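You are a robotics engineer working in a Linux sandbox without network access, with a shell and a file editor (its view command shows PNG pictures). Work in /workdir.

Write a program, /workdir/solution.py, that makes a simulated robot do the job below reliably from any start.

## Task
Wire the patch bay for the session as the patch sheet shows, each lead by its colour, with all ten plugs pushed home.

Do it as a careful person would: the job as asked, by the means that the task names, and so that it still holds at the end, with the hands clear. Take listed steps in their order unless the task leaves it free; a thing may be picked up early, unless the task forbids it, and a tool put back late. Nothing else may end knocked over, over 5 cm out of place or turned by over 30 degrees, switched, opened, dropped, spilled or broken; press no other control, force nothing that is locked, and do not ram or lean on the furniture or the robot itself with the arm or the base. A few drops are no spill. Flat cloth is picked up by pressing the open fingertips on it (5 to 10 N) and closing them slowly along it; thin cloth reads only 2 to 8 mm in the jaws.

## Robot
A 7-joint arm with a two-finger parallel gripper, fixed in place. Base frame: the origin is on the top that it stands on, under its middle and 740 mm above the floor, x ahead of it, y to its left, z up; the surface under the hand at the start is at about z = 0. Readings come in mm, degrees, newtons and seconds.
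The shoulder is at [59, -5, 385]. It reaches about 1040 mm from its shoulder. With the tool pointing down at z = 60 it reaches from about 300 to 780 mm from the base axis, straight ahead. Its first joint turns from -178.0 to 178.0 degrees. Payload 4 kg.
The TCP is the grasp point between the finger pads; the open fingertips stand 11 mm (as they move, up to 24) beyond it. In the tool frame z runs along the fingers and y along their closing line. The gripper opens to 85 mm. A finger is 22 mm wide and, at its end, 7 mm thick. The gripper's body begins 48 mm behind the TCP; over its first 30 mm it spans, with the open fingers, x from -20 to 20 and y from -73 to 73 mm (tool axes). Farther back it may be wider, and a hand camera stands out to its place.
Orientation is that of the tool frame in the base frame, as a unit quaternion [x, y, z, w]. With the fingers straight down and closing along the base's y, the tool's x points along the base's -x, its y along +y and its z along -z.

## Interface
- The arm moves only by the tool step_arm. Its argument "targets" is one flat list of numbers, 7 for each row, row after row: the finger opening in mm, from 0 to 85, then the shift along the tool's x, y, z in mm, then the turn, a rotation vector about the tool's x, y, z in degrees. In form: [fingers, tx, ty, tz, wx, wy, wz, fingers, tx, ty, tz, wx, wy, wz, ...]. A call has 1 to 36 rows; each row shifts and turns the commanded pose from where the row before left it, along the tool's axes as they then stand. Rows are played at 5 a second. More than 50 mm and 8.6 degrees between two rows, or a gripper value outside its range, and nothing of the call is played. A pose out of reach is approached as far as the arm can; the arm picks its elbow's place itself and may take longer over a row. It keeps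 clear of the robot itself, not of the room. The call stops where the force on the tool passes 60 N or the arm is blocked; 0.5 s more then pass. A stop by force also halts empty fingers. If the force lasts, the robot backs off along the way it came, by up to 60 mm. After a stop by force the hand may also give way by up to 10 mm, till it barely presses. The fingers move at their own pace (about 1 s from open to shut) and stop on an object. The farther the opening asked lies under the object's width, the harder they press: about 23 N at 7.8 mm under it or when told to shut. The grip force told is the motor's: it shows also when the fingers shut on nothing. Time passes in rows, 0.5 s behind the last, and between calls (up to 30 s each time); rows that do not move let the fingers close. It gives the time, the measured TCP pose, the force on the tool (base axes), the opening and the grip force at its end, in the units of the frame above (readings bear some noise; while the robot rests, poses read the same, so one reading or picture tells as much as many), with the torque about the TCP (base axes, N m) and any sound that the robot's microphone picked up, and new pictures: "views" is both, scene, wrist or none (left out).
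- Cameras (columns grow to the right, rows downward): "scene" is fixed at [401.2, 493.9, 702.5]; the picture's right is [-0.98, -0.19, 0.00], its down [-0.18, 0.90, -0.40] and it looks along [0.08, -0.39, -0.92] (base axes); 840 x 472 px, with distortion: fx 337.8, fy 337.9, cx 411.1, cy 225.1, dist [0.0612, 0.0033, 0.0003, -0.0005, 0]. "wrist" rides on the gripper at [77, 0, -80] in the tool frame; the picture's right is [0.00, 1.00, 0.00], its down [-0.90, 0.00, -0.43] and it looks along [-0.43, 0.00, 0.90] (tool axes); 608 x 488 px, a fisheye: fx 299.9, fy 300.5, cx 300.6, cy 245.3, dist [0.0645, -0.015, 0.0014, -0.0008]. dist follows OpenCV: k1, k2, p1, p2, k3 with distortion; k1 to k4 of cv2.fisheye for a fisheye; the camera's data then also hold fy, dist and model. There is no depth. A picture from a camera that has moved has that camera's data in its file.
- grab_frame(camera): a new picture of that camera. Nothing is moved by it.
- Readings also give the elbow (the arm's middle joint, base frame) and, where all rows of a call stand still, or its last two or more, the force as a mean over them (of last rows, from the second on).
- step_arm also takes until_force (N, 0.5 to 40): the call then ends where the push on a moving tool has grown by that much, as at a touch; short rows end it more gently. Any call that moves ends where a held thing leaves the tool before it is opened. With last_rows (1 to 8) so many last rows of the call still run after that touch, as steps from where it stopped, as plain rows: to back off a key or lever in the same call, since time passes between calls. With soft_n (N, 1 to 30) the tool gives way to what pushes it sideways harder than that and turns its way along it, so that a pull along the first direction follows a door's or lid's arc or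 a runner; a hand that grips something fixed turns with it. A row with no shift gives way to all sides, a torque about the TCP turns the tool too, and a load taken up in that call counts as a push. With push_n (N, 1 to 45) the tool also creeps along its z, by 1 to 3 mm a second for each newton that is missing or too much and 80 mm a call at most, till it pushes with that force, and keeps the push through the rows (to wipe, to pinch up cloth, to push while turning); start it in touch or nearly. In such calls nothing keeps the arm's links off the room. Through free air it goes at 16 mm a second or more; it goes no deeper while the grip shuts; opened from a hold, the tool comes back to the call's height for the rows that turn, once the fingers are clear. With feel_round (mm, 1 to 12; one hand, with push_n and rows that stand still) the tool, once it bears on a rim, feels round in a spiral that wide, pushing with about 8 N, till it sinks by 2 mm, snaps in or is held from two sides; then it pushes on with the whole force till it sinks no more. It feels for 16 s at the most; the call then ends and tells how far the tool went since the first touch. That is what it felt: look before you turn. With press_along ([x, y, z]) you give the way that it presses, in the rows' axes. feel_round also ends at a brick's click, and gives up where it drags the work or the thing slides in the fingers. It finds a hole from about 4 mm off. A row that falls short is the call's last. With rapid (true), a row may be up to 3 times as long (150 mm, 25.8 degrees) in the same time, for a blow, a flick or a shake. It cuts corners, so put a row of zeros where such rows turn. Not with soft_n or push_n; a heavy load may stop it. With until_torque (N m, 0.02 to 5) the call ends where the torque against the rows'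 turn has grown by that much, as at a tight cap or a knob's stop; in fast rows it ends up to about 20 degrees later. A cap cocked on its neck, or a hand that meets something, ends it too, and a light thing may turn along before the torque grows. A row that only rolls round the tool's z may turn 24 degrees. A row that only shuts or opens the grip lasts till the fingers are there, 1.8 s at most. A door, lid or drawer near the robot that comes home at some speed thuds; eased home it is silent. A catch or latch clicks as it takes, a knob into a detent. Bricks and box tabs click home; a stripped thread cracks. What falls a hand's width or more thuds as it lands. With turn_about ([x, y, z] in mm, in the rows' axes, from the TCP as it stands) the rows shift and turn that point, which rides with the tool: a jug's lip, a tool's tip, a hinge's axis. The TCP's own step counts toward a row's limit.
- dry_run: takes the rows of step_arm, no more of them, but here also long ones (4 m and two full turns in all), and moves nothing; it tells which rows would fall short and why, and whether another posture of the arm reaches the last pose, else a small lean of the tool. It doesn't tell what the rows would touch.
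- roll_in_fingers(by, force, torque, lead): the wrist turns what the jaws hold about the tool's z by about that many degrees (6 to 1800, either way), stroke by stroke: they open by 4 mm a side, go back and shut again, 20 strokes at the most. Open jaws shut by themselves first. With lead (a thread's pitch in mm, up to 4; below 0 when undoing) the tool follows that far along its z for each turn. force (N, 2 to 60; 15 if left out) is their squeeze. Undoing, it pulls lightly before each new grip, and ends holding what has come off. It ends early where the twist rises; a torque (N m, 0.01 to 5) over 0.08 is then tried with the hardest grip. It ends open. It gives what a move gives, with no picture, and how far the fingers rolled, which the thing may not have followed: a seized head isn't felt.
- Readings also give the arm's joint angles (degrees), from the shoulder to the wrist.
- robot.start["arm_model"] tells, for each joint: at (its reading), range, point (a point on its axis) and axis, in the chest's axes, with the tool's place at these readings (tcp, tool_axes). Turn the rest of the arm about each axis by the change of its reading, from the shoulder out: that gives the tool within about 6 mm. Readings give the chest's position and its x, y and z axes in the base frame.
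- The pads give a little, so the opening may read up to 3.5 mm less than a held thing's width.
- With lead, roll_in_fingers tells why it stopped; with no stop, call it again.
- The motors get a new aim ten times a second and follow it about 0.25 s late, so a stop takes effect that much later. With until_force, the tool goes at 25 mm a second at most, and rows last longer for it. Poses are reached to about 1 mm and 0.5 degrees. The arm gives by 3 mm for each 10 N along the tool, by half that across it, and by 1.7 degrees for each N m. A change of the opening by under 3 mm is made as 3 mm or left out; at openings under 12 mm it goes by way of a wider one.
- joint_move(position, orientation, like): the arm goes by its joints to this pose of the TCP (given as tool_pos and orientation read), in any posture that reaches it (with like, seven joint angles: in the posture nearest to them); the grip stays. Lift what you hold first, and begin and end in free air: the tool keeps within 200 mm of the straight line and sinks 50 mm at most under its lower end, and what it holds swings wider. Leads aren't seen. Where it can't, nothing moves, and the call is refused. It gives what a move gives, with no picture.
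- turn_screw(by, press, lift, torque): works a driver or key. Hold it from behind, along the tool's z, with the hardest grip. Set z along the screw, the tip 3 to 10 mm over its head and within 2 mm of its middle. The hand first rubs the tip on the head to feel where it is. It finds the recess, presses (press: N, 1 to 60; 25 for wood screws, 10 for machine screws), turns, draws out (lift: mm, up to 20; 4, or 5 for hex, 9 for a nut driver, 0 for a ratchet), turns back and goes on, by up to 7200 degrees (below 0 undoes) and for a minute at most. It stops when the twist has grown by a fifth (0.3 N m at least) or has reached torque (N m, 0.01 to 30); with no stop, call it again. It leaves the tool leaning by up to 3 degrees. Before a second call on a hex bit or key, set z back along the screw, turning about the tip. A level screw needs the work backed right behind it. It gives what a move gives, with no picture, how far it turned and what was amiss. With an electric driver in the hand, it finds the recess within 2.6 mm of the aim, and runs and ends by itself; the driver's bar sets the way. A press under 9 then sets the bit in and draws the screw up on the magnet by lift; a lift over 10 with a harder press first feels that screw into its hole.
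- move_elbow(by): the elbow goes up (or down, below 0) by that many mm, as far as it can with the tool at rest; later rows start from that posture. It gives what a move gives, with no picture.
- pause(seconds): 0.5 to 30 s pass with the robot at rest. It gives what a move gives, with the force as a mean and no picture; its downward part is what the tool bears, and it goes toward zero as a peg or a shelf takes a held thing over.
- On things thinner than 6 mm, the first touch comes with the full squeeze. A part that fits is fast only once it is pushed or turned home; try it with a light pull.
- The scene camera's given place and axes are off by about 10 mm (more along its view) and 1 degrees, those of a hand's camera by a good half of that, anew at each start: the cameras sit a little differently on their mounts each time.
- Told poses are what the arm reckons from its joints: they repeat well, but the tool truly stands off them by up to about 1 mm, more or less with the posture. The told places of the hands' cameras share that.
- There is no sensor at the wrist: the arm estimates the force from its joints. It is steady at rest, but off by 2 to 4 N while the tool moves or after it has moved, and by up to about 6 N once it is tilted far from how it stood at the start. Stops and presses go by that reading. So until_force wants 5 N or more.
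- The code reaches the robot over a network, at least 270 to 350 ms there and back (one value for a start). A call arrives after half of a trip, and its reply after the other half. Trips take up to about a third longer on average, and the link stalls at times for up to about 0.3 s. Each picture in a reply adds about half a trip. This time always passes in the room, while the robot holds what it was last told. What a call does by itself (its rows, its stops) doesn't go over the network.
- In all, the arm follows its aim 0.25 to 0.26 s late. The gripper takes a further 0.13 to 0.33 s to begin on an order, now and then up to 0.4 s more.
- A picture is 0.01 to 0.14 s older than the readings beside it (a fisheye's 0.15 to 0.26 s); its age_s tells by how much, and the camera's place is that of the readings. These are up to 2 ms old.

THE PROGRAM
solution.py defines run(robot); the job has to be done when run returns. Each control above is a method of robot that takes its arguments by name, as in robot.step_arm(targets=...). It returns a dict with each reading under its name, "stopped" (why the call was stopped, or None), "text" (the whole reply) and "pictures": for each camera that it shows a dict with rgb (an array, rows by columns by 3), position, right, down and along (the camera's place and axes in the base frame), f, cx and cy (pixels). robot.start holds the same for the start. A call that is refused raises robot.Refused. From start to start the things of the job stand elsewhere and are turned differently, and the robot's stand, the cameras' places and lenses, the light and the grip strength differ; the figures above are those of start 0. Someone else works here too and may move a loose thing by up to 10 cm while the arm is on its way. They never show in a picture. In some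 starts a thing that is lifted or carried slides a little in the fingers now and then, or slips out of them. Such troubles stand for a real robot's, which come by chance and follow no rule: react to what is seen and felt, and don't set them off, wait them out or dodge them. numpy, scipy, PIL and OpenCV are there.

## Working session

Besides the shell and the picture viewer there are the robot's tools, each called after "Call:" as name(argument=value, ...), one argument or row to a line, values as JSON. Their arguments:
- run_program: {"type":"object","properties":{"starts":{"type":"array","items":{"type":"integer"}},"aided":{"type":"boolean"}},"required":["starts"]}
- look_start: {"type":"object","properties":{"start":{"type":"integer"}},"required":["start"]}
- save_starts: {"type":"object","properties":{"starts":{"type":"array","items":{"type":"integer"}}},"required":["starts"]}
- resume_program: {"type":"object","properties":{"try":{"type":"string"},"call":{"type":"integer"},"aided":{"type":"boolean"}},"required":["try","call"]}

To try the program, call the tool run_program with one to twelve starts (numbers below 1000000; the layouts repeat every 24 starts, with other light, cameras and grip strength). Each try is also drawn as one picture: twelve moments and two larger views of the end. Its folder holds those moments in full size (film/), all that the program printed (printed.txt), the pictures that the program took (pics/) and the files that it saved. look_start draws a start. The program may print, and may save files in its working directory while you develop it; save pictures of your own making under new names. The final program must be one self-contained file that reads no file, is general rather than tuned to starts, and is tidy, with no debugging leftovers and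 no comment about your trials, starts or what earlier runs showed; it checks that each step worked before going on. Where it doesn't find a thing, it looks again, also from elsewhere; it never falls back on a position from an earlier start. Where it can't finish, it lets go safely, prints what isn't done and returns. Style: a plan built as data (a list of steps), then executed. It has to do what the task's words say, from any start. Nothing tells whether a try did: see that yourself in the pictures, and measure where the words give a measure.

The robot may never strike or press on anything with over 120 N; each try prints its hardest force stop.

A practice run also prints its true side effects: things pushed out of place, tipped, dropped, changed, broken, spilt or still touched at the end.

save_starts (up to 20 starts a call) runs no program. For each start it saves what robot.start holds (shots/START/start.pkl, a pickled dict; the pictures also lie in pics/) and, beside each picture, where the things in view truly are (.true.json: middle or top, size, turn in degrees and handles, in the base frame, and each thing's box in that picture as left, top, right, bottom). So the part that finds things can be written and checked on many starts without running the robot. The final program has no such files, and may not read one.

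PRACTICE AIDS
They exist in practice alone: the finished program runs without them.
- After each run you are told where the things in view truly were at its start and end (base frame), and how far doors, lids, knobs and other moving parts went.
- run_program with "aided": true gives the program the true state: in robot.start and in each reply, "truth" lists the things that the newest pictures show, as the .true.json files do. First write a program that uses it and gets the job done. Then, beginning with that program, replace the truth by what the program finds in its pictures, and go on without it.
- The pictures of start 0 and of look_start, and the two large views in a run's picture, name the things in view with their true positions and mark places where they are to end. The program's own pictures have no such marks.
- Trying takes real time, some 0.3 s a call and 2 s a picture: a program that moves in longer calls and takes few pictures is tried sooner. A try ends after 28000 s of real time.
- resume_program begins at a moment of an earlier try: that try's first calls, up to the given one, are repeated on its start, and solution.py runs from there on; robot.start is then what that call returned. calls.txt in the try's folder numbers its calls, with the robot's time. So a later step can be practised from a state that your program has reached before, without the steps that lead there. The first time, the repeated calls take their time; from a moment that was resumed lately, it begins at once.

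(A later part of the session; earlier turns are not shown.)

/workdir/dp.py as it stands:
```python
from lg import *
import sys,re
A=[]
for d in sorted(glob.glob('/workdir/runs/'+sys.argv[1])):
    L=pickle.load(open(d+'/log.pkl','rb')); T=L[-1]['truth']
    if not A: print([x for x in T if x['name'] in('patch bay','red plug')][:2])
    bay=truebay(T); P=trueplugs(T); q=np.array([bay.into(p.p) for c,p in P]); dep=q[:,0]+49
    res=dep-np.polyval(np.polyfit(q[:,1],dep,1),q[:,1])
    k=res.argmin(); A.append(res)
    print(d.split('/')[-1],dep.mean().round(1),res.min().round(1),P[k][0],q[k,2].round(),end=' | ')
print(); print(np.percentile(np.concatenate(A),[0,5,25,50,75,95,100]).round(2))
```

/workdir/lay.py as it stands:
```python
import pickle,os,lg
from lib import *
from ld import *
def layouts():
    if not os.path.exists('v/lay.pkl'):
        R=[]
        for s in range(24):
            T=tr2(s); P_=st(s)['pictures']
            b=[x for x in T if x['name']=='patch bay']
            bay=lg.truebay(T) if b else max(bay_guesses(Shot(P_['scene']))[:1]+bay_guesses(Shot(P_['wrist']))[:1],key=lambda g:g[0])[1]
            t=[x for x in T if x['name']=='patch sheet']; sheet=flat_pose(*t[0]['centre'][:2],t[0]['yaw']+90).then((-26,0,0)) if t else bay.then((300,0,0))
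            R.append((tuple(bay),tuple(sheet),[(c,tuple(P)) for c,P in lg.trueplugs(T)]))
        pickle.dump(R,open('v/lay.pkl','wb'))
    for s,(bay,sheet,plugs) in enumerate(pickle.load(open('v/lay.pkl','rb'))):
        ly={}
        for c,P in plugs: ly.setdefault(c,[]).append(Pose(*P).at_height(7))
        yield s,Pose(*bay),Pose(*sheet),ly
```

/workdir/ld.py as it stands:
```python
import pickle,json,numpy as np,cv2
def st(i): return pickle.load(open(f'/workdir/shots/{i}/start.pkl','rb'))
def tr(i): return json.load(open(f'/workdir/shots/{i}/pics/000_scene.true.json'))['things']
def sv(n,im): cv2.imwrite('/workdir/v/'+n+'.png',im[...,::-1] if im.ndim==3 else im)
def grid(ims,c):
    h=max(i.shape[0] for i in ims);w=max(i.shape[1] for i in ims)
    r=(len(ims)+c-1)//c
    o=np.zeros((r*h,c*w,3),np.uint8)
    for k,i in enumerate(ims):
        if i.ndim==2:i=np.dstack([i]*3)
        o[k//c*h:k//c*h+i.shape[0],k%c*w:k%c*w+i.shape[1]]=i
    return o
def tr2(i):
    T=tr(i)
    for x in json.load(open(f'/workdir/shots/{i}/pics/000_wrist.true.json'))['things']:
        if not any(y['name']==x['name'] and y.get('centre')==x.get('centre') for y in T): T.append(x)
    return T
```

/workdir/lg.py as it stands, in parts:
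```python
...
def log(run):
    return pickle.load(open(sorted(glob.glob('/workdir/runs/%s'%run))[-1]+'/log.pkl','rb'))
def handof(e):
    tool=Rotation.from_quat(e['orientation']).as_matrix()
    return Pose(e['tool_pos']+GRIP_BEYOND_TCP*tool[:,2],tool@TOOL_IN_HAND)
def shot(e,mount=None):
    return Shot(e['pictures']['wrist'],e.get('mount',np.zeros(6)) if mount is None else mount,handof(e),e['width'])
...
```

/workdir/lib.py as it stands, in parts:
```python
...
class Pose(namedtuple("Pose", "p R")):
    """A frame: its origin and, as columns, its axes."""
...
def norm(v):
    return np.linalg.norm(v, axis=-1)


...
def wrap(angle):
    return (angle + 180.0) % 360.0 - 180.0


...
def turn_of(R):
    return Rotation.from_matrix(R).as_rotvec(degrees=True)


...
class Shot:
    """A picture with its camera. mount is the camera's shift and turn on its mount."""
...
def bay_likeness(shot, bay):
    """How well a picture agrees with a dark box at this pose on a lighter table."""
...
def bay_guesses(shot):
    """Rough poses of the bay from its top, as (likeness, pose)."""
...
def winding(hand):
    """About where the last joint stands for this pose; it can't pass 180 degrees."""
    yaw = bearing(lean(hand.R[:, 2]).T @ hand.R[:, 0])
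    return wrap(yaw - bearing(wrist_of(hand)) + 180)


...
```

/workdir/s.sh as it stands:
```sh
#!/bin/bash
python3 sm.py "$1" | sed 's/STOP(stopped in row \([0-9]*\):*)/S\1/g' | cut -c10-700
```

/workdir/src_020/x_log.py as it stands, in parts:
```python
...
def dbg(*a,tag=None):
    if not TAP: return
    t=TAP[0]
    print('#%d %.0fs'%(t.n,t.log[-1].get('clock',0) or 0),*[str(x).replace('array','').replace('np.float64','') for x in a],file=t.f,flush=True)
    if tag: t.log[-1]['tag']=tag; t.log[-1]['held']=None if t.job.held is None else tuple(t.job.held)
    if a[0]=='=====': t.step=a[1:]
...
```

Call:
run_program(
  starts=[126,49,50,75,33,36,62,39,40,42,44,45],
  aided=true,
)

```text
start 126: the program ran to its end; ended at 723 s after 201 calls; force stops 0; side effects: none; picture: runs/020_start126/film.png
truly, at the start (base frame, mm): red patch lead middle [814.0, -305.0, 3.0]; red plug middle [733.0, -400.0, 7.0], turned 130.0 degrees; yellow patch lead middle [418.0, 16.0, 3.0]; yellow plug middle [337.0, -79.0, 7.0], turned 130.0 degrees; yellow plug middle [310.0, -47.0, 7.0], turned 130.0 degrees; blue patch lead middle [360.0, 65.0, 3.0]; blue plug middle [276.0, -28.0, 7.0], turned 128.0 degrees; blue plug middle [250.0, 5.0, 7.0], turned 128.0 degrees; green patch lead middle [771.0, -406.0, 3.0]; green plug middle [735.0, -513.0, 7.0], turned 169.0 degrees; green plug middle [694.0, -505.0, 7.0], turned 169.0 degrees; white patch lead middle [358.0, 167.0, 3.0]; white plug middle [259.0, 91.0, 7.0], turned 118.0 degrees; white plug middle [239.0, 128.0, 7.0], turned 118.0 degrees; patch sheet middle [313.0, -399.0, 133.0], turned 134.0 degrees; patch bay middle [522.0, -235.0, 46.0], turned 148.0 degrees
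truly, at the end (base frame, mm): red patch lead middle [717.0, -137.0, 28.0]; red plug middle [689.0, -259.0, 71.0], turned 148.0 degrees; red plug middle [618.0, -214.0, 32.0], turned 148.0 degrees; yellow patch lead middle [655.0, -116.0, 29.0]; yellow plug middle [547.0, -169.0, 71.0], turned 147.0 degrees; yellow plug middle [665.0, -244.0, 32.0], turned 148.0 degrees; blue patch lead middle [531.0, -29.0, 29.0]; blue plug middle [429.0, -95.0, 32.0], turned 147.0 degrees; blue plug middle [499.0, -139.0, 71.0], turned 148.0 degrees; green patch lead middle [665.0, -113.0, 30.0]; green plug middle [571.0, -184.0, 32.0], turned 147.0 degrees; green plug middle [641.0, -229.0, 71.0], turned 148.0 degrees; white patch lead middle [523.0, -12.0, 40.0]; white plug middle [476.0, -125.0, 32.0], turned 148.0 degrees; white plug middle [452.0, -110.0, 71.0], turned 148.0 degrees; patch bay middle [521.0, -236.0, 46.0], turned 148.0 degrees
10 of 10 plugs are home.

start 49: the program ran to its end; ended at 660 s after 187 calls; force stops 0; side effects: none; picture: runs/020_start49/film.png
truly, at the start (base frame, mm): red patch lead middle [705.0, -342.0, 3.0]; red plug middle [668.0, -461.0, 7.0], turned 153.0 degrees; red plug middle [631.0, -442.0, 7.0], turned 153.0 degrees; yellow patch lead middle [437.0, 47.0, 3.0]; yellow plug middle [365.0, -55.0, 7.0], turned 135.0 degrees; yellow plug middle [335.0, -26.0, 7.0], turned 135.0 degrees; blue patch lead middle [332.0, 66.0, 3.0]; blue plug middle [262.0, -37.0, 7.0], turned 136.0 degrees; blue plug middle [232.0, -8.0, 7.0], turned 136.0 degrees; green patch lead middle [766.0, -476.0, 3.0]; green plug middle [700.0, -582.0, 7.0], turned 138.0 degrees; green plug middle [668.0, -554.0, 7.0], turned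 138.0 degrees; white patch lead middle [272.0, 154.0, 3.0]; white plug middle [204.0, 49.0, 7.0], turned 137.0 degrees; white plug middle [173.0, 78.0, 7.0], turned 137.0 degrees; patch bay middle [487.0, -248.0, 46.0], turned 142.0 degrees
truly, at the end (base frame, mm): red patch lead middle [693.0, -179.0, 29.0]; red plug middle [585.0, -236.0, 32.0], turned 142.0 degrees; red plug middle [651.0, -287.0, 71.0], turned 143.0 degrees; yellow patch lead middle [634.0, -142.0, 31.0]; yellow plug middle [519.0, -184.0, 71.0], turned 142.0 degrees; yellow plug middle [629.0, -270.0, 32.0], turned 142.0 degrees; blue patch lead middle [515.0, -42.0, 28.0]; blue plug middle [408.0, -98.0, 32.0], turned 142.0 degrees; blue plug middle [474.0, -150.0, 71.0], turned 142.0 degrees; green patch lead middle [644.0, -140.0, 33.0]; green plug middle [541.0, -201.0, 32.0], turned 142.0 degrees; green plug middle [607.0, -253.0, 71.0], turned 142.0 degrees; white patch lead middle [512.0, -26.0, 41.0]; white plug middle [452.0, -132.0, 32.0], turned 142.0 degrees; white plug middle [430.0, -115.0, 71.0], turned 142.0 degrees; patch bay middle [487.0, -248.0, 46.0], turned 142.0 degrees
10 of 10 plugs are home.

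start 50: the program ran to its end; ended at 656 s after 185 calls; force stops 0; side effects: none; picture: runs/020_start50/film.png
truly, at the start (base frame, mm): red patch lead middle [761.0, 239.0, 3.0]; red plug middle [789.0, 117.0, 7.0], turned -177.0 degrees; yellow patch lead middle [266.0, 221.0, 3.0]; yellow plug middle [288.0, 98.0, 7.0], turned -179.0 degrees; yellow plug middle [246.0, 97.0, 7.0], turned -179.0 degrees; blue patch lead middle [230.0, 330.0, 3.0]; blue plug middle [221.0, 206.0, 7.0], turned 166.0 degrees; blue plug middle [180.0, 216.0, 7.0], turned 166.0 degrees; green patch lead middle [866.0, 298.0, 3.0]; green plug middle [907.0, 180.0, 7.0], turned -171.0 degrees; green plug middle [865.0, 173.0, 7.0], turned -171.0 degrees; white patch lead middle [115.0, 362.0, 3.0]; white plug middle [134.0, 238.0, 7.0], turned 179.0 degrees; white plug middle [92.0, 239.0, 7.0], turned 179.0 degrees; patch sheet middle [646.0, -76.0, 133.0], turned -174.0 degrees; patch bay middle [525.0, 155.0, 46.0], turned 171.0 degrees
truly, at the end (base frame, mm): red patch lead middle [672.0, 315.0, 30.0]; red plug middle [605.0, 213.0, 32.0], turned 171.0 degrees; red plug middle [687.0, 201.0, 71.0], turned 171.0 degrees; yellow patch lead middle [602.0, 319.0, 31.0]; yellow plug middle [522.0, 226.0, 71.0], turned 171.0 degrees; yellow plug middle [660.0, 205.0, 32.0], turned 171.0 degrees; blue patch lead middle [452.0, 348.0, 28.0]; blue plug middle [383.0, 248.0, 32.0], turned 171.0 degrees; blue plug middle [466.0, 235.0, 71.0], turned 171.0 degrees; green patch lead middle [610.0, 326.0, 32.0]; green plug middle [549.0, 222.0, 32.0], turned 171.0 degrees; green plug middle [632.0, 209.0, 71.0], turned 171.0 degrees; white patch lead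 middle [437.0, 361.0, 39.0]; white plug middle [438.0, 239.0, 32.0], turned 171.0 degrees; white plug middle [411.0, 244.0, 71.0], turned 172.0 degrees; patch bay middle [525.0, 155.0, 46.0], turned 171.0 degrees
10 of 10 plugs are home.

start 75: the program ran to its end; ended at 707 s after 196 calls; force stops 0; side effects: none; picture: runs/020_start75/film.png
truly, at the start (base frame, mm): red patch lead middle [785.0, 278.0, 3.0]; red plug middle [806.0, 155.0, 7.0], turned -180.0 degrees; red plug middle [764.0, 155.0, 7.0], turned -180.0 degrees; yellow patch lead middle [270.0, 268.0, 3.0]; yellow plug middle [294.0, 145.0, 7.0], turned -179.0 degrees; yellow plug middle [252.0, 144.0, 7.0], turned -179.0 degrees; blue patch lead middle [147.0, 191.0, 3.0]; blue plug middle [175.0, 69.0, 7.0], turned -177.0 degrees; blue plug middle [133.0, 67.0, 7.0], turned -177.0 degrees; green patch lead middle [890.0, 216.0, 3.0]; green plug middle [911.0, 93.0, 7.0], turned -180.0 degrees; green plug middle [869.0, 93.0, 7.0], turned -180.0 degrees; white patch lead middle [86.0, 378.0, 3.0]; white plug middle [112.0, 257.0, 7.0], turned -179.0 degrees; white plug middle [72.0, 254.0, 7.0], turned -177.0 degrees
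truly, at the end (base frame, mm): red patch lead middle [653.0, 288.0, 42.0]; red plug middle [694.0, 164.0, 71.0], turned 167.0 degrees; red plug middle [613.0, 184.0, 32.0], turned 166.0 degrees; yellow patch lead middle [618.0, 288.0, 28.0]; yellow plug middle [531.0, 203.0, 71.0], turned 166.0 degrees; yellow plug middle [667.0, 170.0, 32.0], turned 167.0 degrees; blue patch lead middle [471.0, 331.0, 28.0]; blue plug middle [395.0, 236.0, 32.0], turned 166.0 degrees; blue plug middle [477.0, 217.0, 71.0], turned 167.0 degrees; green patch lead middle [622.0, 297.0, 48.0]; green plug middle [559.0, 197.0, 32.0], turned 166.0 degrees; green plug middle [640.0, 177.0, 71.0], turned 167.0 degrees; white patch lead middle [460.0, 344.0, 41.0]; white plug middle [449.0, 223.0, 32.0], turned 167.0 degrees; white plug middle [422.0, 230.0, 71.0], turned 166.0 degrees; patch bay middle [528.0, 132.0, 46.0], turned 166.0 degrees
10 of 10 plugs are home.

start 33: the program ran to its end; ended at 652 s after 189 calls; force stops 0; side effects: none; picture: runs/020_start33/film.png
truly, at the start (base frame, mm): red patch lead middle [688.0, 406.0, 3.0]; red plug middle [718.0, 284.0, 7.0], turned -176.0 degrees; red plug middle [676.0, 281.0, 7.0], turned -176.0 degrees; yellow patch lead middle [275.0, 341.0, 3.0]; yellow plug middle [311.0, 220.0, 7.0], turned -173.0 degrees; yellow plug middle [269.0, 215.0, 7.0], turned -173.0 degrees; blue patch lead middle [153.0, 195.0, 3.0]; blue plug middle [195.0, 86.0, 7.0], turned -155.0 degrees; blue plug middle [157.0, 69.0, 7.0], turned -155.0 degrees; green patch lead middle [888.0, 178.0, 3.0]; green plug middle [909.0, 55.0, 7.0], turned 180.0 degrees; green plug middle [867.0, 55.0, 7.0], turned 180.0 degrees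; white patch lead middle [30.0, 368.0, 3.0]; white plug middle [112.0, 274.0, 7.0], turned -149.0 degrees; white plug middle [77.0, 252.0, 7.0], turned -149.0 degrees
truly, at the end (base frame, mm): red patch lead middle [656.0, 343.0, 29.0]; red plug middle [691.0, 224.0, 71.0], turned 180.0 degrees; red plug middle [607.0, 225.0, 32.0], turned 179.0 degrees; yellow patch lead middle [589.0, 329.0, 29.0]; yellow plug middle [524.0, 226.0, 71.0], turned 179.0 degrees; yellow plug middle [663.0, 225.0, 32.0], turned 180.0 degrees; blue patch lead middle [433.0, 336.0, 28.0]; blue plug middle [384.0, 227.0, 32.0], turned 179.0 degrees; blue plug middle [467.0, 226.0, 71.0], turned 180.0 degrees; green patch lead middle [597.0, 336.0, 31.0]; green plug middle [552.0, 226.0, 32.0], turned 179.0 degrees; green plug middle [635.0, 225.0, 71.0], turned 180.0 degrees; white patch lead middle [424.0, 348.0, 44.0]; white plug middle [439.0, 227.0, 32.0], turned 180.0 degrees; white plug middle [411.0, 227.0, 71.0], turned -180.0 degrees; patch bay middle [537.0, 156.0, 46.0], turned 180.0 degrees
10 of 10 plugs are home.

start 36: the program ran to its end; ended at 639 s after 180 calls; force stops 0; side effects: none; picture: runs/020_start36/film.png
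truly, at the start (base frame, mm): red patch lead middle [795.0, 322.0, 3.0]; red plug middle [800.0, 197.0, 7.0], turned 173.0 degrees; red plug middle [758.0, 202.0, 7.0], turned 173.0 degrees; yellow patch lead middle [291.0, 257.0, 3.0]; yellow plug middle [296.0, 132.0, 7.0], turned 173.0 degrees; yellow plug middle [254.0, 137.0, 7.0], turned 173.0 degrees; blue patch lead middle [211.0, 376.0, 3.0]; blue plug middle [215.0, 251.0, 7.0], turned 172.0 degrees; blue plug middle [174.0, 257.0, 7.0], turned 172.0 degrees; green patch lead middle [878.0, 293.0, 3.0]; green plug middle [883.0, 168.0, 7.0], turned 172.0 degrees; green plug middle [841.0, 174.0, 7.0], turned 172.0 degrees; white patch lead middle [30.0, 377.0, 3.0]; white plug middle [111.0, 281.0, 7.0], turned -149.0 degrees; white plug middle [74.0, 260.0, 7.0], turned -149.0 degrees; patch bay middle [524.0, 182.0, 46.0], turned 173.0 degrees
truly, at the end (base frame, mm): red patch lead middle [666.0, 347.0, 29.0]; red plug middle [602.0, 243.0, 32.0], turned 173.0 degrees; red plug middle [685.0, 233.0, 71.0], turned 174.0 degrees; yellow patch lead middle [596.0, 338.0, 27.0]; yellow plug middle [658.0, 236.0, 32.0], turned 174.0 degrees; yellow plug middle [519.0, 253.0, 71.0], turned 173.0 degrees; blue patch lead middle [444.0, 373.0, 28.0]; blue plug middle [380.0, 270.0, 32.0], turned 173.0 degrees; blue plug middle [463.0, 260.0, 71.0], turned 173.0 degrees; green patch lead middle [609.0, 353.0, 28.0]; green plug middle [547.0, 250.0, 32.0], turned 173.0 degrees; green plug middle [630.0, 240.0, 71.0], turned 173.0 degrees; white patch lead middle [430.0, 385.0, 40.0]; white plug middle [435.0, 263.0, 32.0], turned 173.0 degrees; white plug middle [407.0, 266.0, 71.0], turned 173.0 degrees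; patch bay middle [524.0, 182.0, 46.0], turned 173.0 degrees
10 of 10 plugs are home.

start 62: the program ran to its end; ended at 704 s after 204 calls; force stops 0; side effects: none; picture: runs/020_start62/film.png
truly, at the start (base frame, mm): red patch lead middle [747.0, -368.0, 3.0]; yellow patch lead middle [591.0, 9.0, 4.0]; yellow plug middle [480.0, -48.0, 7.0], turned 106.0 degrees; yellow plug middle [465.0, -1.0, 7.0], turned 104.0 degrees; blue patch lead middle [433.0, -12.0, 3.0]; blue plug middle [325.0, -71.0, 7.0], turned 109.0 degrees; blue plug middle [309.0, -32.0, 7.0], turned 111.0 degrees; green patch lead middle [874.0, -393.0, 3.0]; green plug middle [810.0, -500.0, 7.0], turned 139.0 degrees; green plug middle [778.0, -473.0, 7.0], turned 139.0 degrees; white patch lead middle [343.0, 223.0, 3.0]; white plug middle [288.0, 110.0, 7.0], turned 144.0 degrees; white plug middle [254.0, 135.0, 7.0], turned 144.0 degrees; patch bay middle [497.0, -242.0, 46.0], turned 135.0 degrees
truly, at the end (base frame, mm): red patch lead middle [712.0, -190.0, 28.0]; red plug middle [655.0, -301.0, 71.0], turned 136.0 degrees; red plug middle [595.0, -242.0, 32.0], turned 136.0 degrees; yellow patch lead middle [654.0, -155.0, 30.0]; yellow plug middle [535.0, -184.0, 71.0], turned 135.0 degrees; yellow plug middle [635.0, -281.0, 32.0], turned 136.0 degrees; blue patch lead middle [548.0, -42.0, 28.0]; blue plug middle [435.0, -86.0, 32.0], turned 135.0 degrees; blue plug middle [495.0, -144.0, 71.0], turned 136.0 degrees; green patch lead middle [665.0, -154.0, 32.0]; green plug middle [555.0, -203.0, 32.0], turned 135.0 degrees; green plug middle [615.0, -262.0, 71.0], turned 136.0 degrees; white patch lead middle [545.0, -25.0, 41.0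]; white plug middle [475.0, -125.0, 32.0], turned 136.0 degrees; white plug middle [455.0, -105.0, 71.0], turned 136.0 degrees; patch bay middle [496.0, -243.0, 46.0], turned 136.0 degrees
10 of 10 plugs are home.

start 39: the program ran to its end; ended at 671 s after 194 calls; force stops 0; side effects: none; picture: runs/020_start39/film.png
truly, at the start (base frame, mm): red patch lead middle [688.0, -426.0, 3.0]; red plug middle [636.0, -540.0, 7.0], turned 146.0 degrees; red plug middle [601.0, -516.0, 7.0], turned 146.0 degrees; yellow patch lead middle [392.0, 18.0, 3.0]; yellow plug middle [330.0, -91.0, 7.0], turned 141.0 degrees; yellow plug middle [298.0, -64.0, 7.0], turned 141.0 degrees; blue patch lead middle [345.0, 71.0, 3.0]; blue plug middle [268.0, -27.0, 7.0], turned 132.0 degrees; blue plug middle [240.0, 4.0, 7.0], turned 132.0 degrees; green patch lead middle [858.0, -364.0, 3.0]; green plug middle [786.0, -466.0, 7.0], turned 135.0 degrees; green plug middle [756.0, -436.0, 7.0], turned 135.0 degrees; white patch lead middle [284.0, 155.0, 3.0]; white plug middle [226.0, 44.0, 7.0], turned 143.0 degrees; white plug middle [192.0, 70.0, 7.0], turned 143.0 degrees; patch bay middle [467.0, -272.0, 46.0], turned 138.0 degrees
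truly, at the end (base frame, mm): red patch lead middle [680.0, -209.0, 28.0]; red plug middle [628.0, -322.0, 71.0], turned 138.0 degrees; red plug middle [566.0, -267.0, 32.0], turned 138.0 degrees; yellow patch lead middle [620.0, -177.0, 29.0]; yellow plug middle [503.0, -211.0, 71.0], turned 138.0 degrees; yellow plug middle [607.0, -304.0, 32.0], turned 139.0 degrees; blue patch lead middle [510.0, -70.0, 29.0]; blue plug middle [399.0, -118.0, 32.0], turned 138.0 degrees; blue plug middle [461.0, -173.0, 71.0], turned 139.0 degrees; green patch lead middle [632.0, -176.0, 31.0]; green plug middle [524.0, -229.0, 32.0], turned 138.0 degrees; green plug middle [587.0, -285.0, 71.0], turned 138.0 degrees; white patch lead middle [507.0, -52.0, 41.0]; white plug middle [440.0, -155.0, 32.0], turned 138.0 degrees; white plug middle [419.0, -136.0, 71.0], turned 139.0 degrees; patch bay middle [467.0, -272.0, 46.0], turned 138.0 degrees
10 of 10 plugs are home.

start 40: the program ran to its end; ended at 742 s after 217 calls; force stops 0; side effects: none; picture: runs/020_start40/film.png
truly, at the start (base frame, mm): red patch lead middle [757.0, -303.0, 3.0]; red plug middle [703.0, -416.0, 7.0], turned 145.0 degrees; yellow patch lead middle [470.0, 105.0, 5.0]; yellow plug middle [407.0, -4.0, 7.0], turned 140.0 degrees; yellow plug middle [374.0, 25.0, 7.0], turned 139.0 degrees; blue patch lead middle [393.0, 34.0, 3.0]; blue plug middle [319.0, -67.0, 7.0], turned 134.0 degrees; blue plug middle [290.0, -37.0, 7.0], turned 134.0 degrees; green patch lead middle [839.0, -307.0, 3.0]; green plug middle [843.0, -432.0, 7.0], turned 172.0 degrees; green plug middle [801.0, -426.0, 7.0], turned 172.0 degrees; white patch lead middle [418.0, 176.0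, 3.0]; white plug middle [304.0, 126.0, 7.0], turned 104.0 degrees; white plug middle [294.0, 167.0, 7.0], turned 104.0 degrees; patch sheet middle [347.0, -414.0, 133.0], turned 141.0 degrees; patch bay middle [506.0, -228.0, 46.0], turned 128.0 degrees
truly, at the end (base frame, mm): red patch lead middle [721.0, -210.0, 28.0]; red plug middle [604.0, -240.0, 32.0], turned 128.0 degrees; red plug middle [656.0, -306.0, 71.0], turned 129.0 degrees; yellow patch lead middle [671.0, -162.0, 27.0]; yellow plug middle [552.0, -174.0, 71.0], turned 128.0 degrees; yellow plug middle [638.0, -284.0, 32.0], turned 128.0 degrees; blue patch lead middle [583.0, -35.0, 28.0]; blue plug middle [466.0, -64.0, 32.0], turned 128.0 degrees; blue plug middle [517.0, -130.0, 71.0], turned 128.0 degrees; green patch lead middle [684.0, -171.0, 29.0]; green plug middle [569.0, -196.0, 32.0], turned -52.0 degrees; green plug middle [621.0, -262.0, 71.0], turned 128.0 degrees; white patch lead middle [584.0, -19.0, 43.0]; white plug middle [500.0, -108.0, 32.0], turned 128.0 degrees; white plug middle [483.0, -86.0, 71.0], turned 129.0 degrees; patch bay middle [506.0, -228.0, 46.0], turned 128.0 degrees
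10 of 10 plugs are home.

start 42: the program ran to its end; ended at 671 s after 192 calls; force stops 1, the hardest at 63 N; side effects: none; picture: runs/020_start42/film.png
truly, at the start (base frame, mm): red patch lead middle [807.0, 397.0, 3.0]; red plug middle [809.0, 272.0, 7.0], turned 171.0 degrees; red plug middle [767.0, 279.0, 7.0], turned 170.0 degrees; yellow patch lead middle [293.0, 368.0, 3.0]; yellow plug middle [312.0, 244.0, 7.0], turned 179.0 degrees; yellow plug middle [269.0, 244.0, 8.0], turned 179.0 degrees; blue patch lead middle [195.0, 347.0, 3.0]; blue plug middle [215.0, 224.0, 7.0], turned 179.0 degrees; blue plug middle [173.0, 225.0, 7.0], turned 179.0 degrees; green patch lead middle [770.0, 187.0, 3.0]; green plug middle [842.0, 85.0, 7.0], turned -154.0 degrees; white patch lead middle [248.0, 163.0, 3.0]; white plug middle [194.0, 51.0, 7.0], turned 144.0 degrees; white plug middle [159.0, 76.0, 7.0], turned 144.0 degrees
truly, at the end (base frame, mm): red patch lead middle [607.0, 339.0, 28.0]; red plug middle [669.0, 231.0, 71.0], turned -168.0 degrees; red plug middle [587.0, 213.0, 32.0], turned -168.0 degrees; yellow patch lead middle [546.0, 311.0, 30.0]; yellow plug middle [505.0, 196.0, 71.0], turned -168.0 degrees; yellow plug middle [641.0, 225.0, 32.0], turned -167.0 degrees; blue patch lead middle [395.0, 284.0, 28.0]; blue plug middle [368.0, 166.0, 32.0], turned -168.0 degrees; blue plug middle [450.0, 184.0, 71.0], turned -168.0 degrees; green patch lead middle [553.0, 320.0, 32.0]; green plug middle [532.0, 202.0, 32.0], turned -168.0 degrees; green plug middle [614.0, 219.0, 71.0], turned -168.0 degrees; white patch lead middle [380.0, 292.0, 39.0]; white plug middle [423.0, 178.0, 32.0], turned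 -168.0 degrees; white plug middle [395.0, 172.0, 71.0], turned -167.0 degrees; patch bay middle [533.0, 130.0, 46.0], turned -168.0 degrees
10 of 10 plugs are home.

start 44: the program ran to its end; ended at 661 s after 185 calls; force stops 0; side effects: none; picture: runs/020_start44/film.png
truly, at the start (base frame, mm): red patch lead middle [843.0, -273.0, 3.0]; red plug middle [759.0, -366.0, 7.0], turned 128.0 degrees; red plug middle [733.0, -333.0, 7.0], turned 128.0 degrees; yellow patch lead middle [510.0, 44.0, 3.0]; yellow plug middle [434.0, -55.0, 7.0], turned 133.0 degrees; yellow plug middle [406.0, -25.0, 7.0], turned 133.0 degrees; blue patch lead middle [326.0, -84.0, 3.0]; blue plug middle [237.0, -172.0, 7.0], turned 106.0 degrees; blue plug middle [226.0, -131.0, 7.0], turned 106.0 degrees; green patch lead middle [807.0, -440.0, 3.0]; green plug middle [704.0, -511.0, 7.0], turned 115.0 degrees; green plug middle [686.0, -473.0, 7.0], turned 115.0 degrees; white patch lead middle [287.0, 22.0, 3.0]; white plug middle [209.0, -75.0, 7.0], turned 132.0 degrees; white plug middle [181.0, -44.0, 7.0], turned 132.0 degrees; patch bay middle [474.0, -282.0, 46.0], turned 132.0 degrees
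truly, at the end (base frame, mm): red patch lead middle [693.0, -244.0, 28.0]; red plug middle [629.0, -351.0, 71.0], turned 132.0 degrees; red plug middle [573.0, -288.0, 32.0], turned 131.0 degrees; yellow patch lead middle [638.0, -205.0, 30.0]; yellow plug middle [517.0, -225.0, 71.0], turned 131.0 degrees; yellow plug middle [610.0, -330.0, 32.0], turned 132.0 degrees; blue patch lead middle [544.0, -91.0, 35.0]; blue plug middle [425.0, -120.0, 32.0], turned 131.0 degrees; blue plug middle [480.0, -183.0, 71.0], turned 131.0 degrees; green patch lead middle [649.0, -206.0, 31.0]; green plug middle [536.0, -246.0, 32.0], turned 131.0 degrees; green plug middle [591.0, -309.0, 71.0], turned 132.0 degrees; white patch lead middle [539.0, -68.0, 40.0]; white plug middle [462.0, -162.0, 32.0], turned 132.0 degrees; white plug middle [443.0, -141.0, 71.0], turned 132.0 degrees; patch bay middle [474.0, -282.0, 46.0], turned 132.0 degrees
10 of 10 plugs are home.

start 45: the program ran to its end; ended at 660 s after 197 calls; force stops 0; side effects: none; picture: runs/020_start45/film.png
truly, at the start (base frame, mm): red patch lead middle [785.0, -243.0, 3.0]; red plug middle [755.0, -365.0, 7.0], turned 156.0 degrees; red plug middle [716.0, -348.0, 7.0], turned 156.0 degrees; yellow patch lead middle [537.0, -20.0, 3.0]; yellow plug middle [455.0, -115.0, 7.0], turned 129.0 degrees; yellow plug middle [428.0, -83.0, 7.0], turned 129.0 degrees; blue patch lead middle [407.0, -23.0, 3.0]; blue plug middle [322.0, -115.0, 7.0], turned 128.0 degrees; blue plug middle [296.0, -82.0, 7.0], turned 128.0 degrees; green patch lead middle [806.0, -408.0, 3.0]; green plug middle [771.0, -528.0, 7.0], turned 154.0 degrees; green plug middle [733.0, -510.0, 7.0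], turned 154.0 degrees; white patch lead middle [231.0, 81.0, 3.0]; white plug middle [226.0, -44.0, 7.0], turned 168.0 degrees; white plug middle [184.0, -35.0, 7.0], turned 168.0 degrees; patch sheet middle [279.0, -426.0, 133.0], turned 140.0 degrees
truly, at the end (base frame, mm): red patch lead middle [668.0, -265.0, 28.0]; red plug middle [613.0, -376.0, 71.0], turned 136.0 degrees; red plug middle [552.0, -318.0, 32.0], turned 136.0 degrees; yellow patch lead middle [610.0, -230.0, 29.0]; yellow plug middle [491.0, -260.0, 71.0], turned 136.0 degrees; yellow plug middle [592.0, -357.0, 32.0], turned 137.0 degrees; blue patch lead middle [503.0, -120.0, 28.0]; blue plug middle [390.0, -163.0, 32.0], turned 136.0 degrees; blue plug middle [451.0, -221.0, 71.0], turned 136.0 degrees; green patch lead middle [621.0, -231.0, 30.0]; green plug middle [512.0, -280.0, 32.0], turned 136.0 degrees; green plug middle [572.0, -338.0, 71.0], turned 136.0 degrees; white patch lead middle [500.0, -102.0, 40.0]; white plug middle [430.0, -202.0, 32.0], turned 136.0 degrees; white plug middle [410.0, -183.0, 71.0], turned 136.0 degrees; patch bay middle [453.0, -320.0, 46.0], turned 136.0 degrees
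10 of 10 plugs are home.
```

```bash
cd /workdir; ./s.sh '020*' | cut -c1-220; python3 dp.py '020*' | tail -1; grep -h ' gap ' runs/020*/dbg.txt | awk '{printf "%.1f\n",$NF}' | sort -n | uniq -c | tr -s ' ' | tr '\n' ';'; echo; grep -B4 -A4 STOP runs/020_start42/dbg.txt | cut -c1-210; python3 - <<'E'
from lg import *
L=log('020_start42'); k=[n for n,e in enumerate(L) if e.get('stopped') and '60' in e['stopped'][:90] or e.get('stopped') and 'passed' in e['stopped']]
print(k); k=k[0] if k else [n for n,e in enumerate(L) if e.get('stopped')][0]
print(L[k]['stopped'])
for n in range(k-3,k+4):
    e=L[n]
    if e.get('call')=='step_arm': print(n,round(e['clock']),len(e['args'].get('targets',[]))//7,np.round(e['joint angles']).astype(int).tolist(),round(winding(handof(e))),handof(e).p.round().astype(int).tolist(),Pose(*e['aim']).p.round(),np.round(e['elbow']))
E
```

```text
33: #107 Bi5 s50 s0 |
36:
39:
40: #43 Yo3 S23 s0 s0 | #65 Yi0 s0 s0 | #88 Go1 s50 s0 | #116 Gi2 s50 s0 |
42: prep S13 S23 |
44:
45: #74 Go1 s110 s0 |
49:
50: #138 Wi4 s0 !hand did not get over sock |
62: #9 Ri1 s154 s0 | #83 Go1 s110 s0 |
75: #110 Bi5 s50 s0 |
126: #9 Ri1 s178 s0 |
[-2.48 -1.61 -0.28 -0.03  0.19  0.42 16.35]
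 1 -0.5; 19 -0.0; 7 0.0; 116 0.5; 3 0.6; 83 1.0; 3 1.1; 8 1.5;
#1 0s guesses [(0.46), (0.46)]
#1 0s no way to [ -27. -208.  320.]
#1 0s bay False
#2 9s bay 0.36
#3 15s    STOP stopped in row 13: the arm was blocked (forearm on something outside); [468.4, -197.8, 393.7] [0.2, 0.4, -0.1]
#4 20s    STOP stopped in row 23: the force on the tool passed its limit at 63 N (the [482.6, -197.7, 395.6] [1.0, 2.5, 2.8]
#8 35s guesses [(0.7), (0.74)]
#9 47s bay 0.77
#10 51s cal 12 0.03 [ 0.4 -1.9  2.3 -0.1  0.1  0.2]
#11 54s cal 7 0.14 [-2.2 -3.   1.1 -0.1  0.4 -0.1]
[4]
stopped in row 23: the force on the tool passed its limit at 63 N (the readings are from after the stop); the commanded pose is now the measured one
2 9 22 [-8, 68, 26, 10, -26, 75, 68] 66 [902, -143, 322] [ 894. -142.  320.] [447. -59. 540.]
3 15 13 [-17, 20, 11, 84, -2, 76, 154] 150 [468, -198, 376] [ 450. -250.  380.] [200. -49. 779.]
4 20 36 [12, 26, 47, 83, -9, 77, 5] -11 [482, -201, 378] [ 450. -250.  380.] [247.  30. 760.]
5 26 22 [30, 17, 6, 85, -4, 76, 95] 93 [458, 205, 395] [450. 200. 380.] [172.  58. 786.]
6 34 36 [68, 26, 63, 87, -23, 81, -154] -177 [449, 198, 381] [450. 200. 380.] [139. 173. 760.]
7 35 2 [68, 26, 63, 87, -23, 81, -154] -177 [449, 198, 381] [450. 200. 380.] [139. 173. 760.]
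```

```bash
cd /workdir && grep -B5 -A4 TROUBLE runs/020_start50/dbg.txt | cut -c1-210; python3 - <<'E'
from lg import *
L=log('020_start50'); k=int([l for l in open('runs/020_start50/dbg.txt') if 'TROUBLE' in l][0].split()[0][1:])
for n in range(k-3,k+4):
    e=L[n]
    if e.get('call')=='step_arm': print(n,round(e['clock']),len(e['args'].get('targets',[]))//7,np.round(e['joint angles']).astype(int).tolist(),round(winding(handof(e))),handof(e).p.round(1),Pose(*e['aim']).p.round(1),turn_of(handof(e).R@e['aim'][1].T).round(1))
print(L[k]['text'][:500])
L=log('020_start42')
T=[L[0]['pictures']['wrist']['rgb'],L[1]['pictures']['scene']['rgb'],L[3]['pictures']['wrist']['rgb'],L[8]['pictures']['scene']['rgb']]
T=[cv2.resize(np.asarray(t,np.uint8),(round(t.shape[1]*400/t.shape[0]),400))[...,::-1] for t in T]
cv2.imwrite('v/a.png',np.vstack([np.hstack(T[:2]),np.hstack(T[2:])]))
for sh in (shot(L[0]),Shot(L[1]['pictures']['scene'])):
    print([(round(float(l),2),g.p[:2].round().tolist(),round(g.yaw)) for l,g in bay_guesses(sh)[:6]], bay_likeness(sh,Pose(*L[-1]['bay'])))
print(Pose(*L[-1]['bay']).p,Pose(*L[-1]['bay']).yaw,handof(L[0]).p,handof(L[0]).yaw)
E
```

```text
#147 549s     enter [10.2  0.6  0.3] [-1.5  2.5  0. ]
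#148 552s     push [19.6  0.9  0.3] [-7.4  0.1  2.4] 0 []
#149 554s     push [21.4  1.2  0.2] [-14.1   2.1   2.2] 0 []
#150 558s     push [30.4  1.   0.3] [-7.7  1.8  3.7] 1 ['snap']
#151 560s     push on [31.6  1.3  0.3] [-16.6   2.6   2.2]
#155 569s TROUBLE the hand did not get over the socket
#157 573s   bay [-0.   0.6] 0.0 2
#157 573s ===== white ('in', 4)
#158 575s   gap -0.026176948307876684
#158 575s ===== white ('out', 5)
152 562 6 [65, 62, 9, 98, 42, 44, -22] 16 [438.6 253.3  35.5] [438.2 253.4  35.8] [-0.3 -0.6 -0.1]
153 564 2 [64, 62, 9, 98, 42, 44, -21] 16 [437.7 253.5  35.5] [438.2 253.4  35.8] [-0.3 -0.  -0.1]
154 566 7 [68, 54, 5, 95, 37, 56, -17] 10 [402.8 296.8 105.5] [403.8 296.2 106. ] [-0.3 -0.  -0.1]
155 569 9 [22, 35, -20, 101, 16, 46, 32] 46 [431.6 259.1 186.3] [439. 250. 190.] [-0.1 -0.1  0. ]
156 571 5 [22, 35, -20, 101, 16, 46, 32] 46 [431.5 259.1 186.2] [431.6 259.1 186.3] [0. 0. 0.]
157 573 5 [29, 53, -14, 66, 20, 70, 35] 45 [545.6 295.9 170.3] [545.8 299.3 170. ] [-0.4 -0.2 -0.1]
158 575 5 [20, 35, -20, 100, 15, 47, 34] 47 [439.4 252.7 190.1] [439.6 249.9 190. ] [ 0.   0.2 -0.1]
clock: 569.0
tool_pos: [431.6, 259.1, 203.7]
orientation: [0.759, 0.651, 0.0, 0.001]
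wrist_force: [-1.7, 1.2, 0.3]
mean force: [-1.45, 1.26, -0.11]
wrist_torque: [-0.41, 0.03, -0.02]
width: 26.5
finger_force: 0.0
joint angles: [21.8, 35.2, -19.5, 101.3, 15.7, 46.1, 32.3]
elbow: [286.0, 83.8, 730.1]
joints allow a turn about the tool's z of: [280.0, -190.0]
chest position: [-0.1, -0.2, 384.7]
chest axes: [[1.0, 0.0, 0.0], [0.0, 1.0, 0.0], [0.0, 0.0, 1.0]]
[(0.46, [922.0, -136.0], -124), (0.44, [936.0, -146.0], -120), (0.38, [950.0, -144.0], -116), (0.36, [901.0, -127.0], -128), (0.33, [482.0, 734.0], -56), (0.33, [491.0, 737.0], -52)] 0.2990233759860221
[(0.46, [-21.0, -236.0], 148), (0.43, [-74.0, -335.0], 164), (0.42, [-13.0, -238.0], 152), (0.42, [-70.0, -315.0], 160), (0.42, [-23.0, -233.0], 144), (0.4, [-85.0, -398.0], 172)] 0.23207913983415132
[520.67157272 188.11961417   0.        ] -77.83118659035948 [214.6 398.7 340.5] 0.0
```

View /workdir/v/a.png

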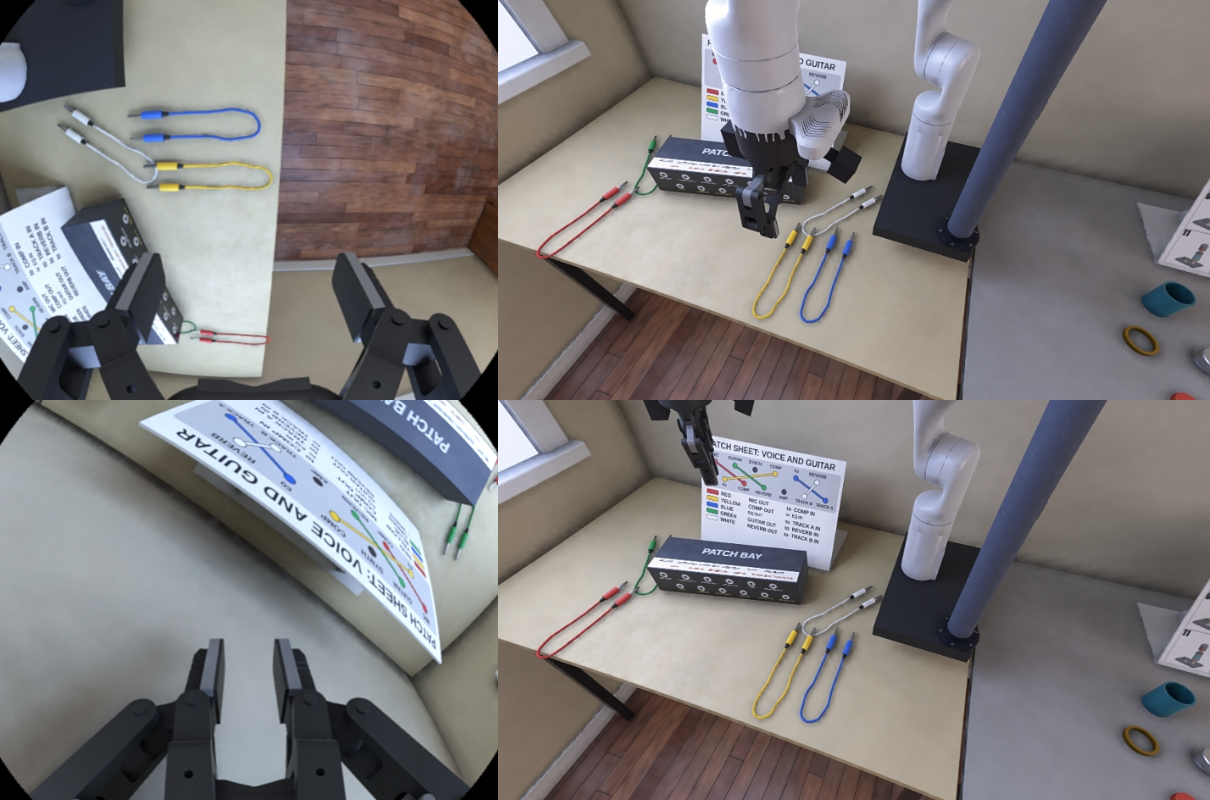

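Call:
save_starts(
  starts=[66,90,114,48,72,74,98,99,57,81,60,84,46,70,52,53,54,55,56,58],
)

```text
shots/66: start.pkl, pics/000_scene.true.json, pics/000_wrist.true.json
shots/90: start.pkl, pics/000_scene.true.json, pics/000_wrist.true.json
shots/114: start.pkl, pics/000_scene.true.json, pics/000_wrist.true.json
shots/48: start.pkl, pics/000_scene.true.json, pics/000_wrist.true.json
shots/72: start.pkl, pics/000_scene.true.json, pics/000_wrist.true.json
shots/74: start.pkl, pics/000_scene.true.json, pics/000_wrist.true.json
shots/98: start.pkl, pics/000_scene.true.json, pics/000_wrist.true.json
shots/99: start.pkl, pics/000_scene.true.json, pics/000_wrist.true.json
shots/57: start.pkl, pics/000_scene.true.json, pics/000_wrist.true.json
shots/81: start.pkl, pics/000_scene.true.json, pics/000_wrist.true.json
shots/60: start.pkl, pics/000_scene.true.json, pics/000_wrist.true.json
shots/84: start.pkl, pics/000_scene.true.json, pics/000_wrist.true.json
shots/46: start.pkl, pics/000_scene.true.json, pics/000_wrist.true.json
shots/70: start.pkl, pics/000_scene.true.json, pics/000_wrist.true.json
shots/52: start.pkl, pics/000_scene.true.json, pics/000_wrist.true.json
shots/53: start.pkl, pics/000_scene.true.json, pics/000_wrist.true.json
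shots/54: start.pkl, pics/000_scene.true.json, pics/000_wrist.true.json
shots/55: start.pkl, pics/000_scene.true.json, pics/000_wrist.true.json
shots/56: start.pkl, pics/000_scene.true.json, pics/000_wrist.true.json
shots/58: start.pkl, pics/000_scene.true.json, pics/000_wrist.true.json
```

```bash
cd /workdir && cat > t25.py <<'E'
from lay import *
import glob
from multiprocessing import Pool
B={s:b for s,b,_,_ in layouts()}
def f(s):
    e=st(s); b=B[s%24]; o=[]
    for sh in (Shot(e['pictures']['wrist'],np.zeros(6),lg.handof(e),e['width']),Shot(e['pictures']['scene'])):
        G=bay_guesses(sh); ok=lambda g:norm(g.p-b.p)<70 and abs(wrap(g.yaw-b.yaw))<20
        o+=[max([l for l,g in G if ok(g)],default=0),max([l for l,g in G if norm(g.p-b.p)>150],default=0)]
    return [s,*o,*lg.handof(e).p,*b.p[:2]]
S=sorted(int(d.split('/')[-1]) for d in glob.glob('shots/*'))
with Pool(2) as p: A=np.array(p.map(f,S))
np.set_printoptions(suppress=True,linewidth=200)
print(len(A),'false top',np.sort(A[:,[2,4]].ravel())[-8:].round(2))
best=A[:,[1,3]].max(1); print(A[np.argsort(best)[:8]].round(2))
for fam in (A[:,9]>0,A[:,9]<0): print(A[fam][:,5:8].min(0).round(),A[fam][:,5:8].max(0).round())
E
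python3 t25.py
```

```text
44 false top [0.57 0.57 0.57 0.59 0.6  0.64 0.64 0.65]
[[  72.     -0.06    0.34    0.51    0.43  285.9   401.9   280.6   545.35  226.42]
 [   5.      0.62    0.31    0.      0.42  478.2   258.5   355.4   558.54 -186.73]
 [  12.      0.64    0.31    0.66    0.48  448.8   306.4   286.7   531.31  241.55]
 [  53.      0.65    0.23    0.67    0.42  537.97   59.77  284.5   558.54 -186.73]
 [  21.      0.53    0.34    0.69    0.31  532.9   -71.2   313.1   494.68 -276.84]
 [   9.      0.63    0.37    0.69    0.48  354.67  297.63  353.4   537.    216.  ]
 [ 114.      0.      0.42    0.72    0.52  189.8   418.83  366.7   520.53  188.69]
 [  18.      0.72    0.41    0.73    0.37  473.    172.4   323.9   520.53  188.69]]
[ 155. -146.  271.] [547. 465. 369.]
[ 283. -436.  264.] [542. 276. 371.]
```

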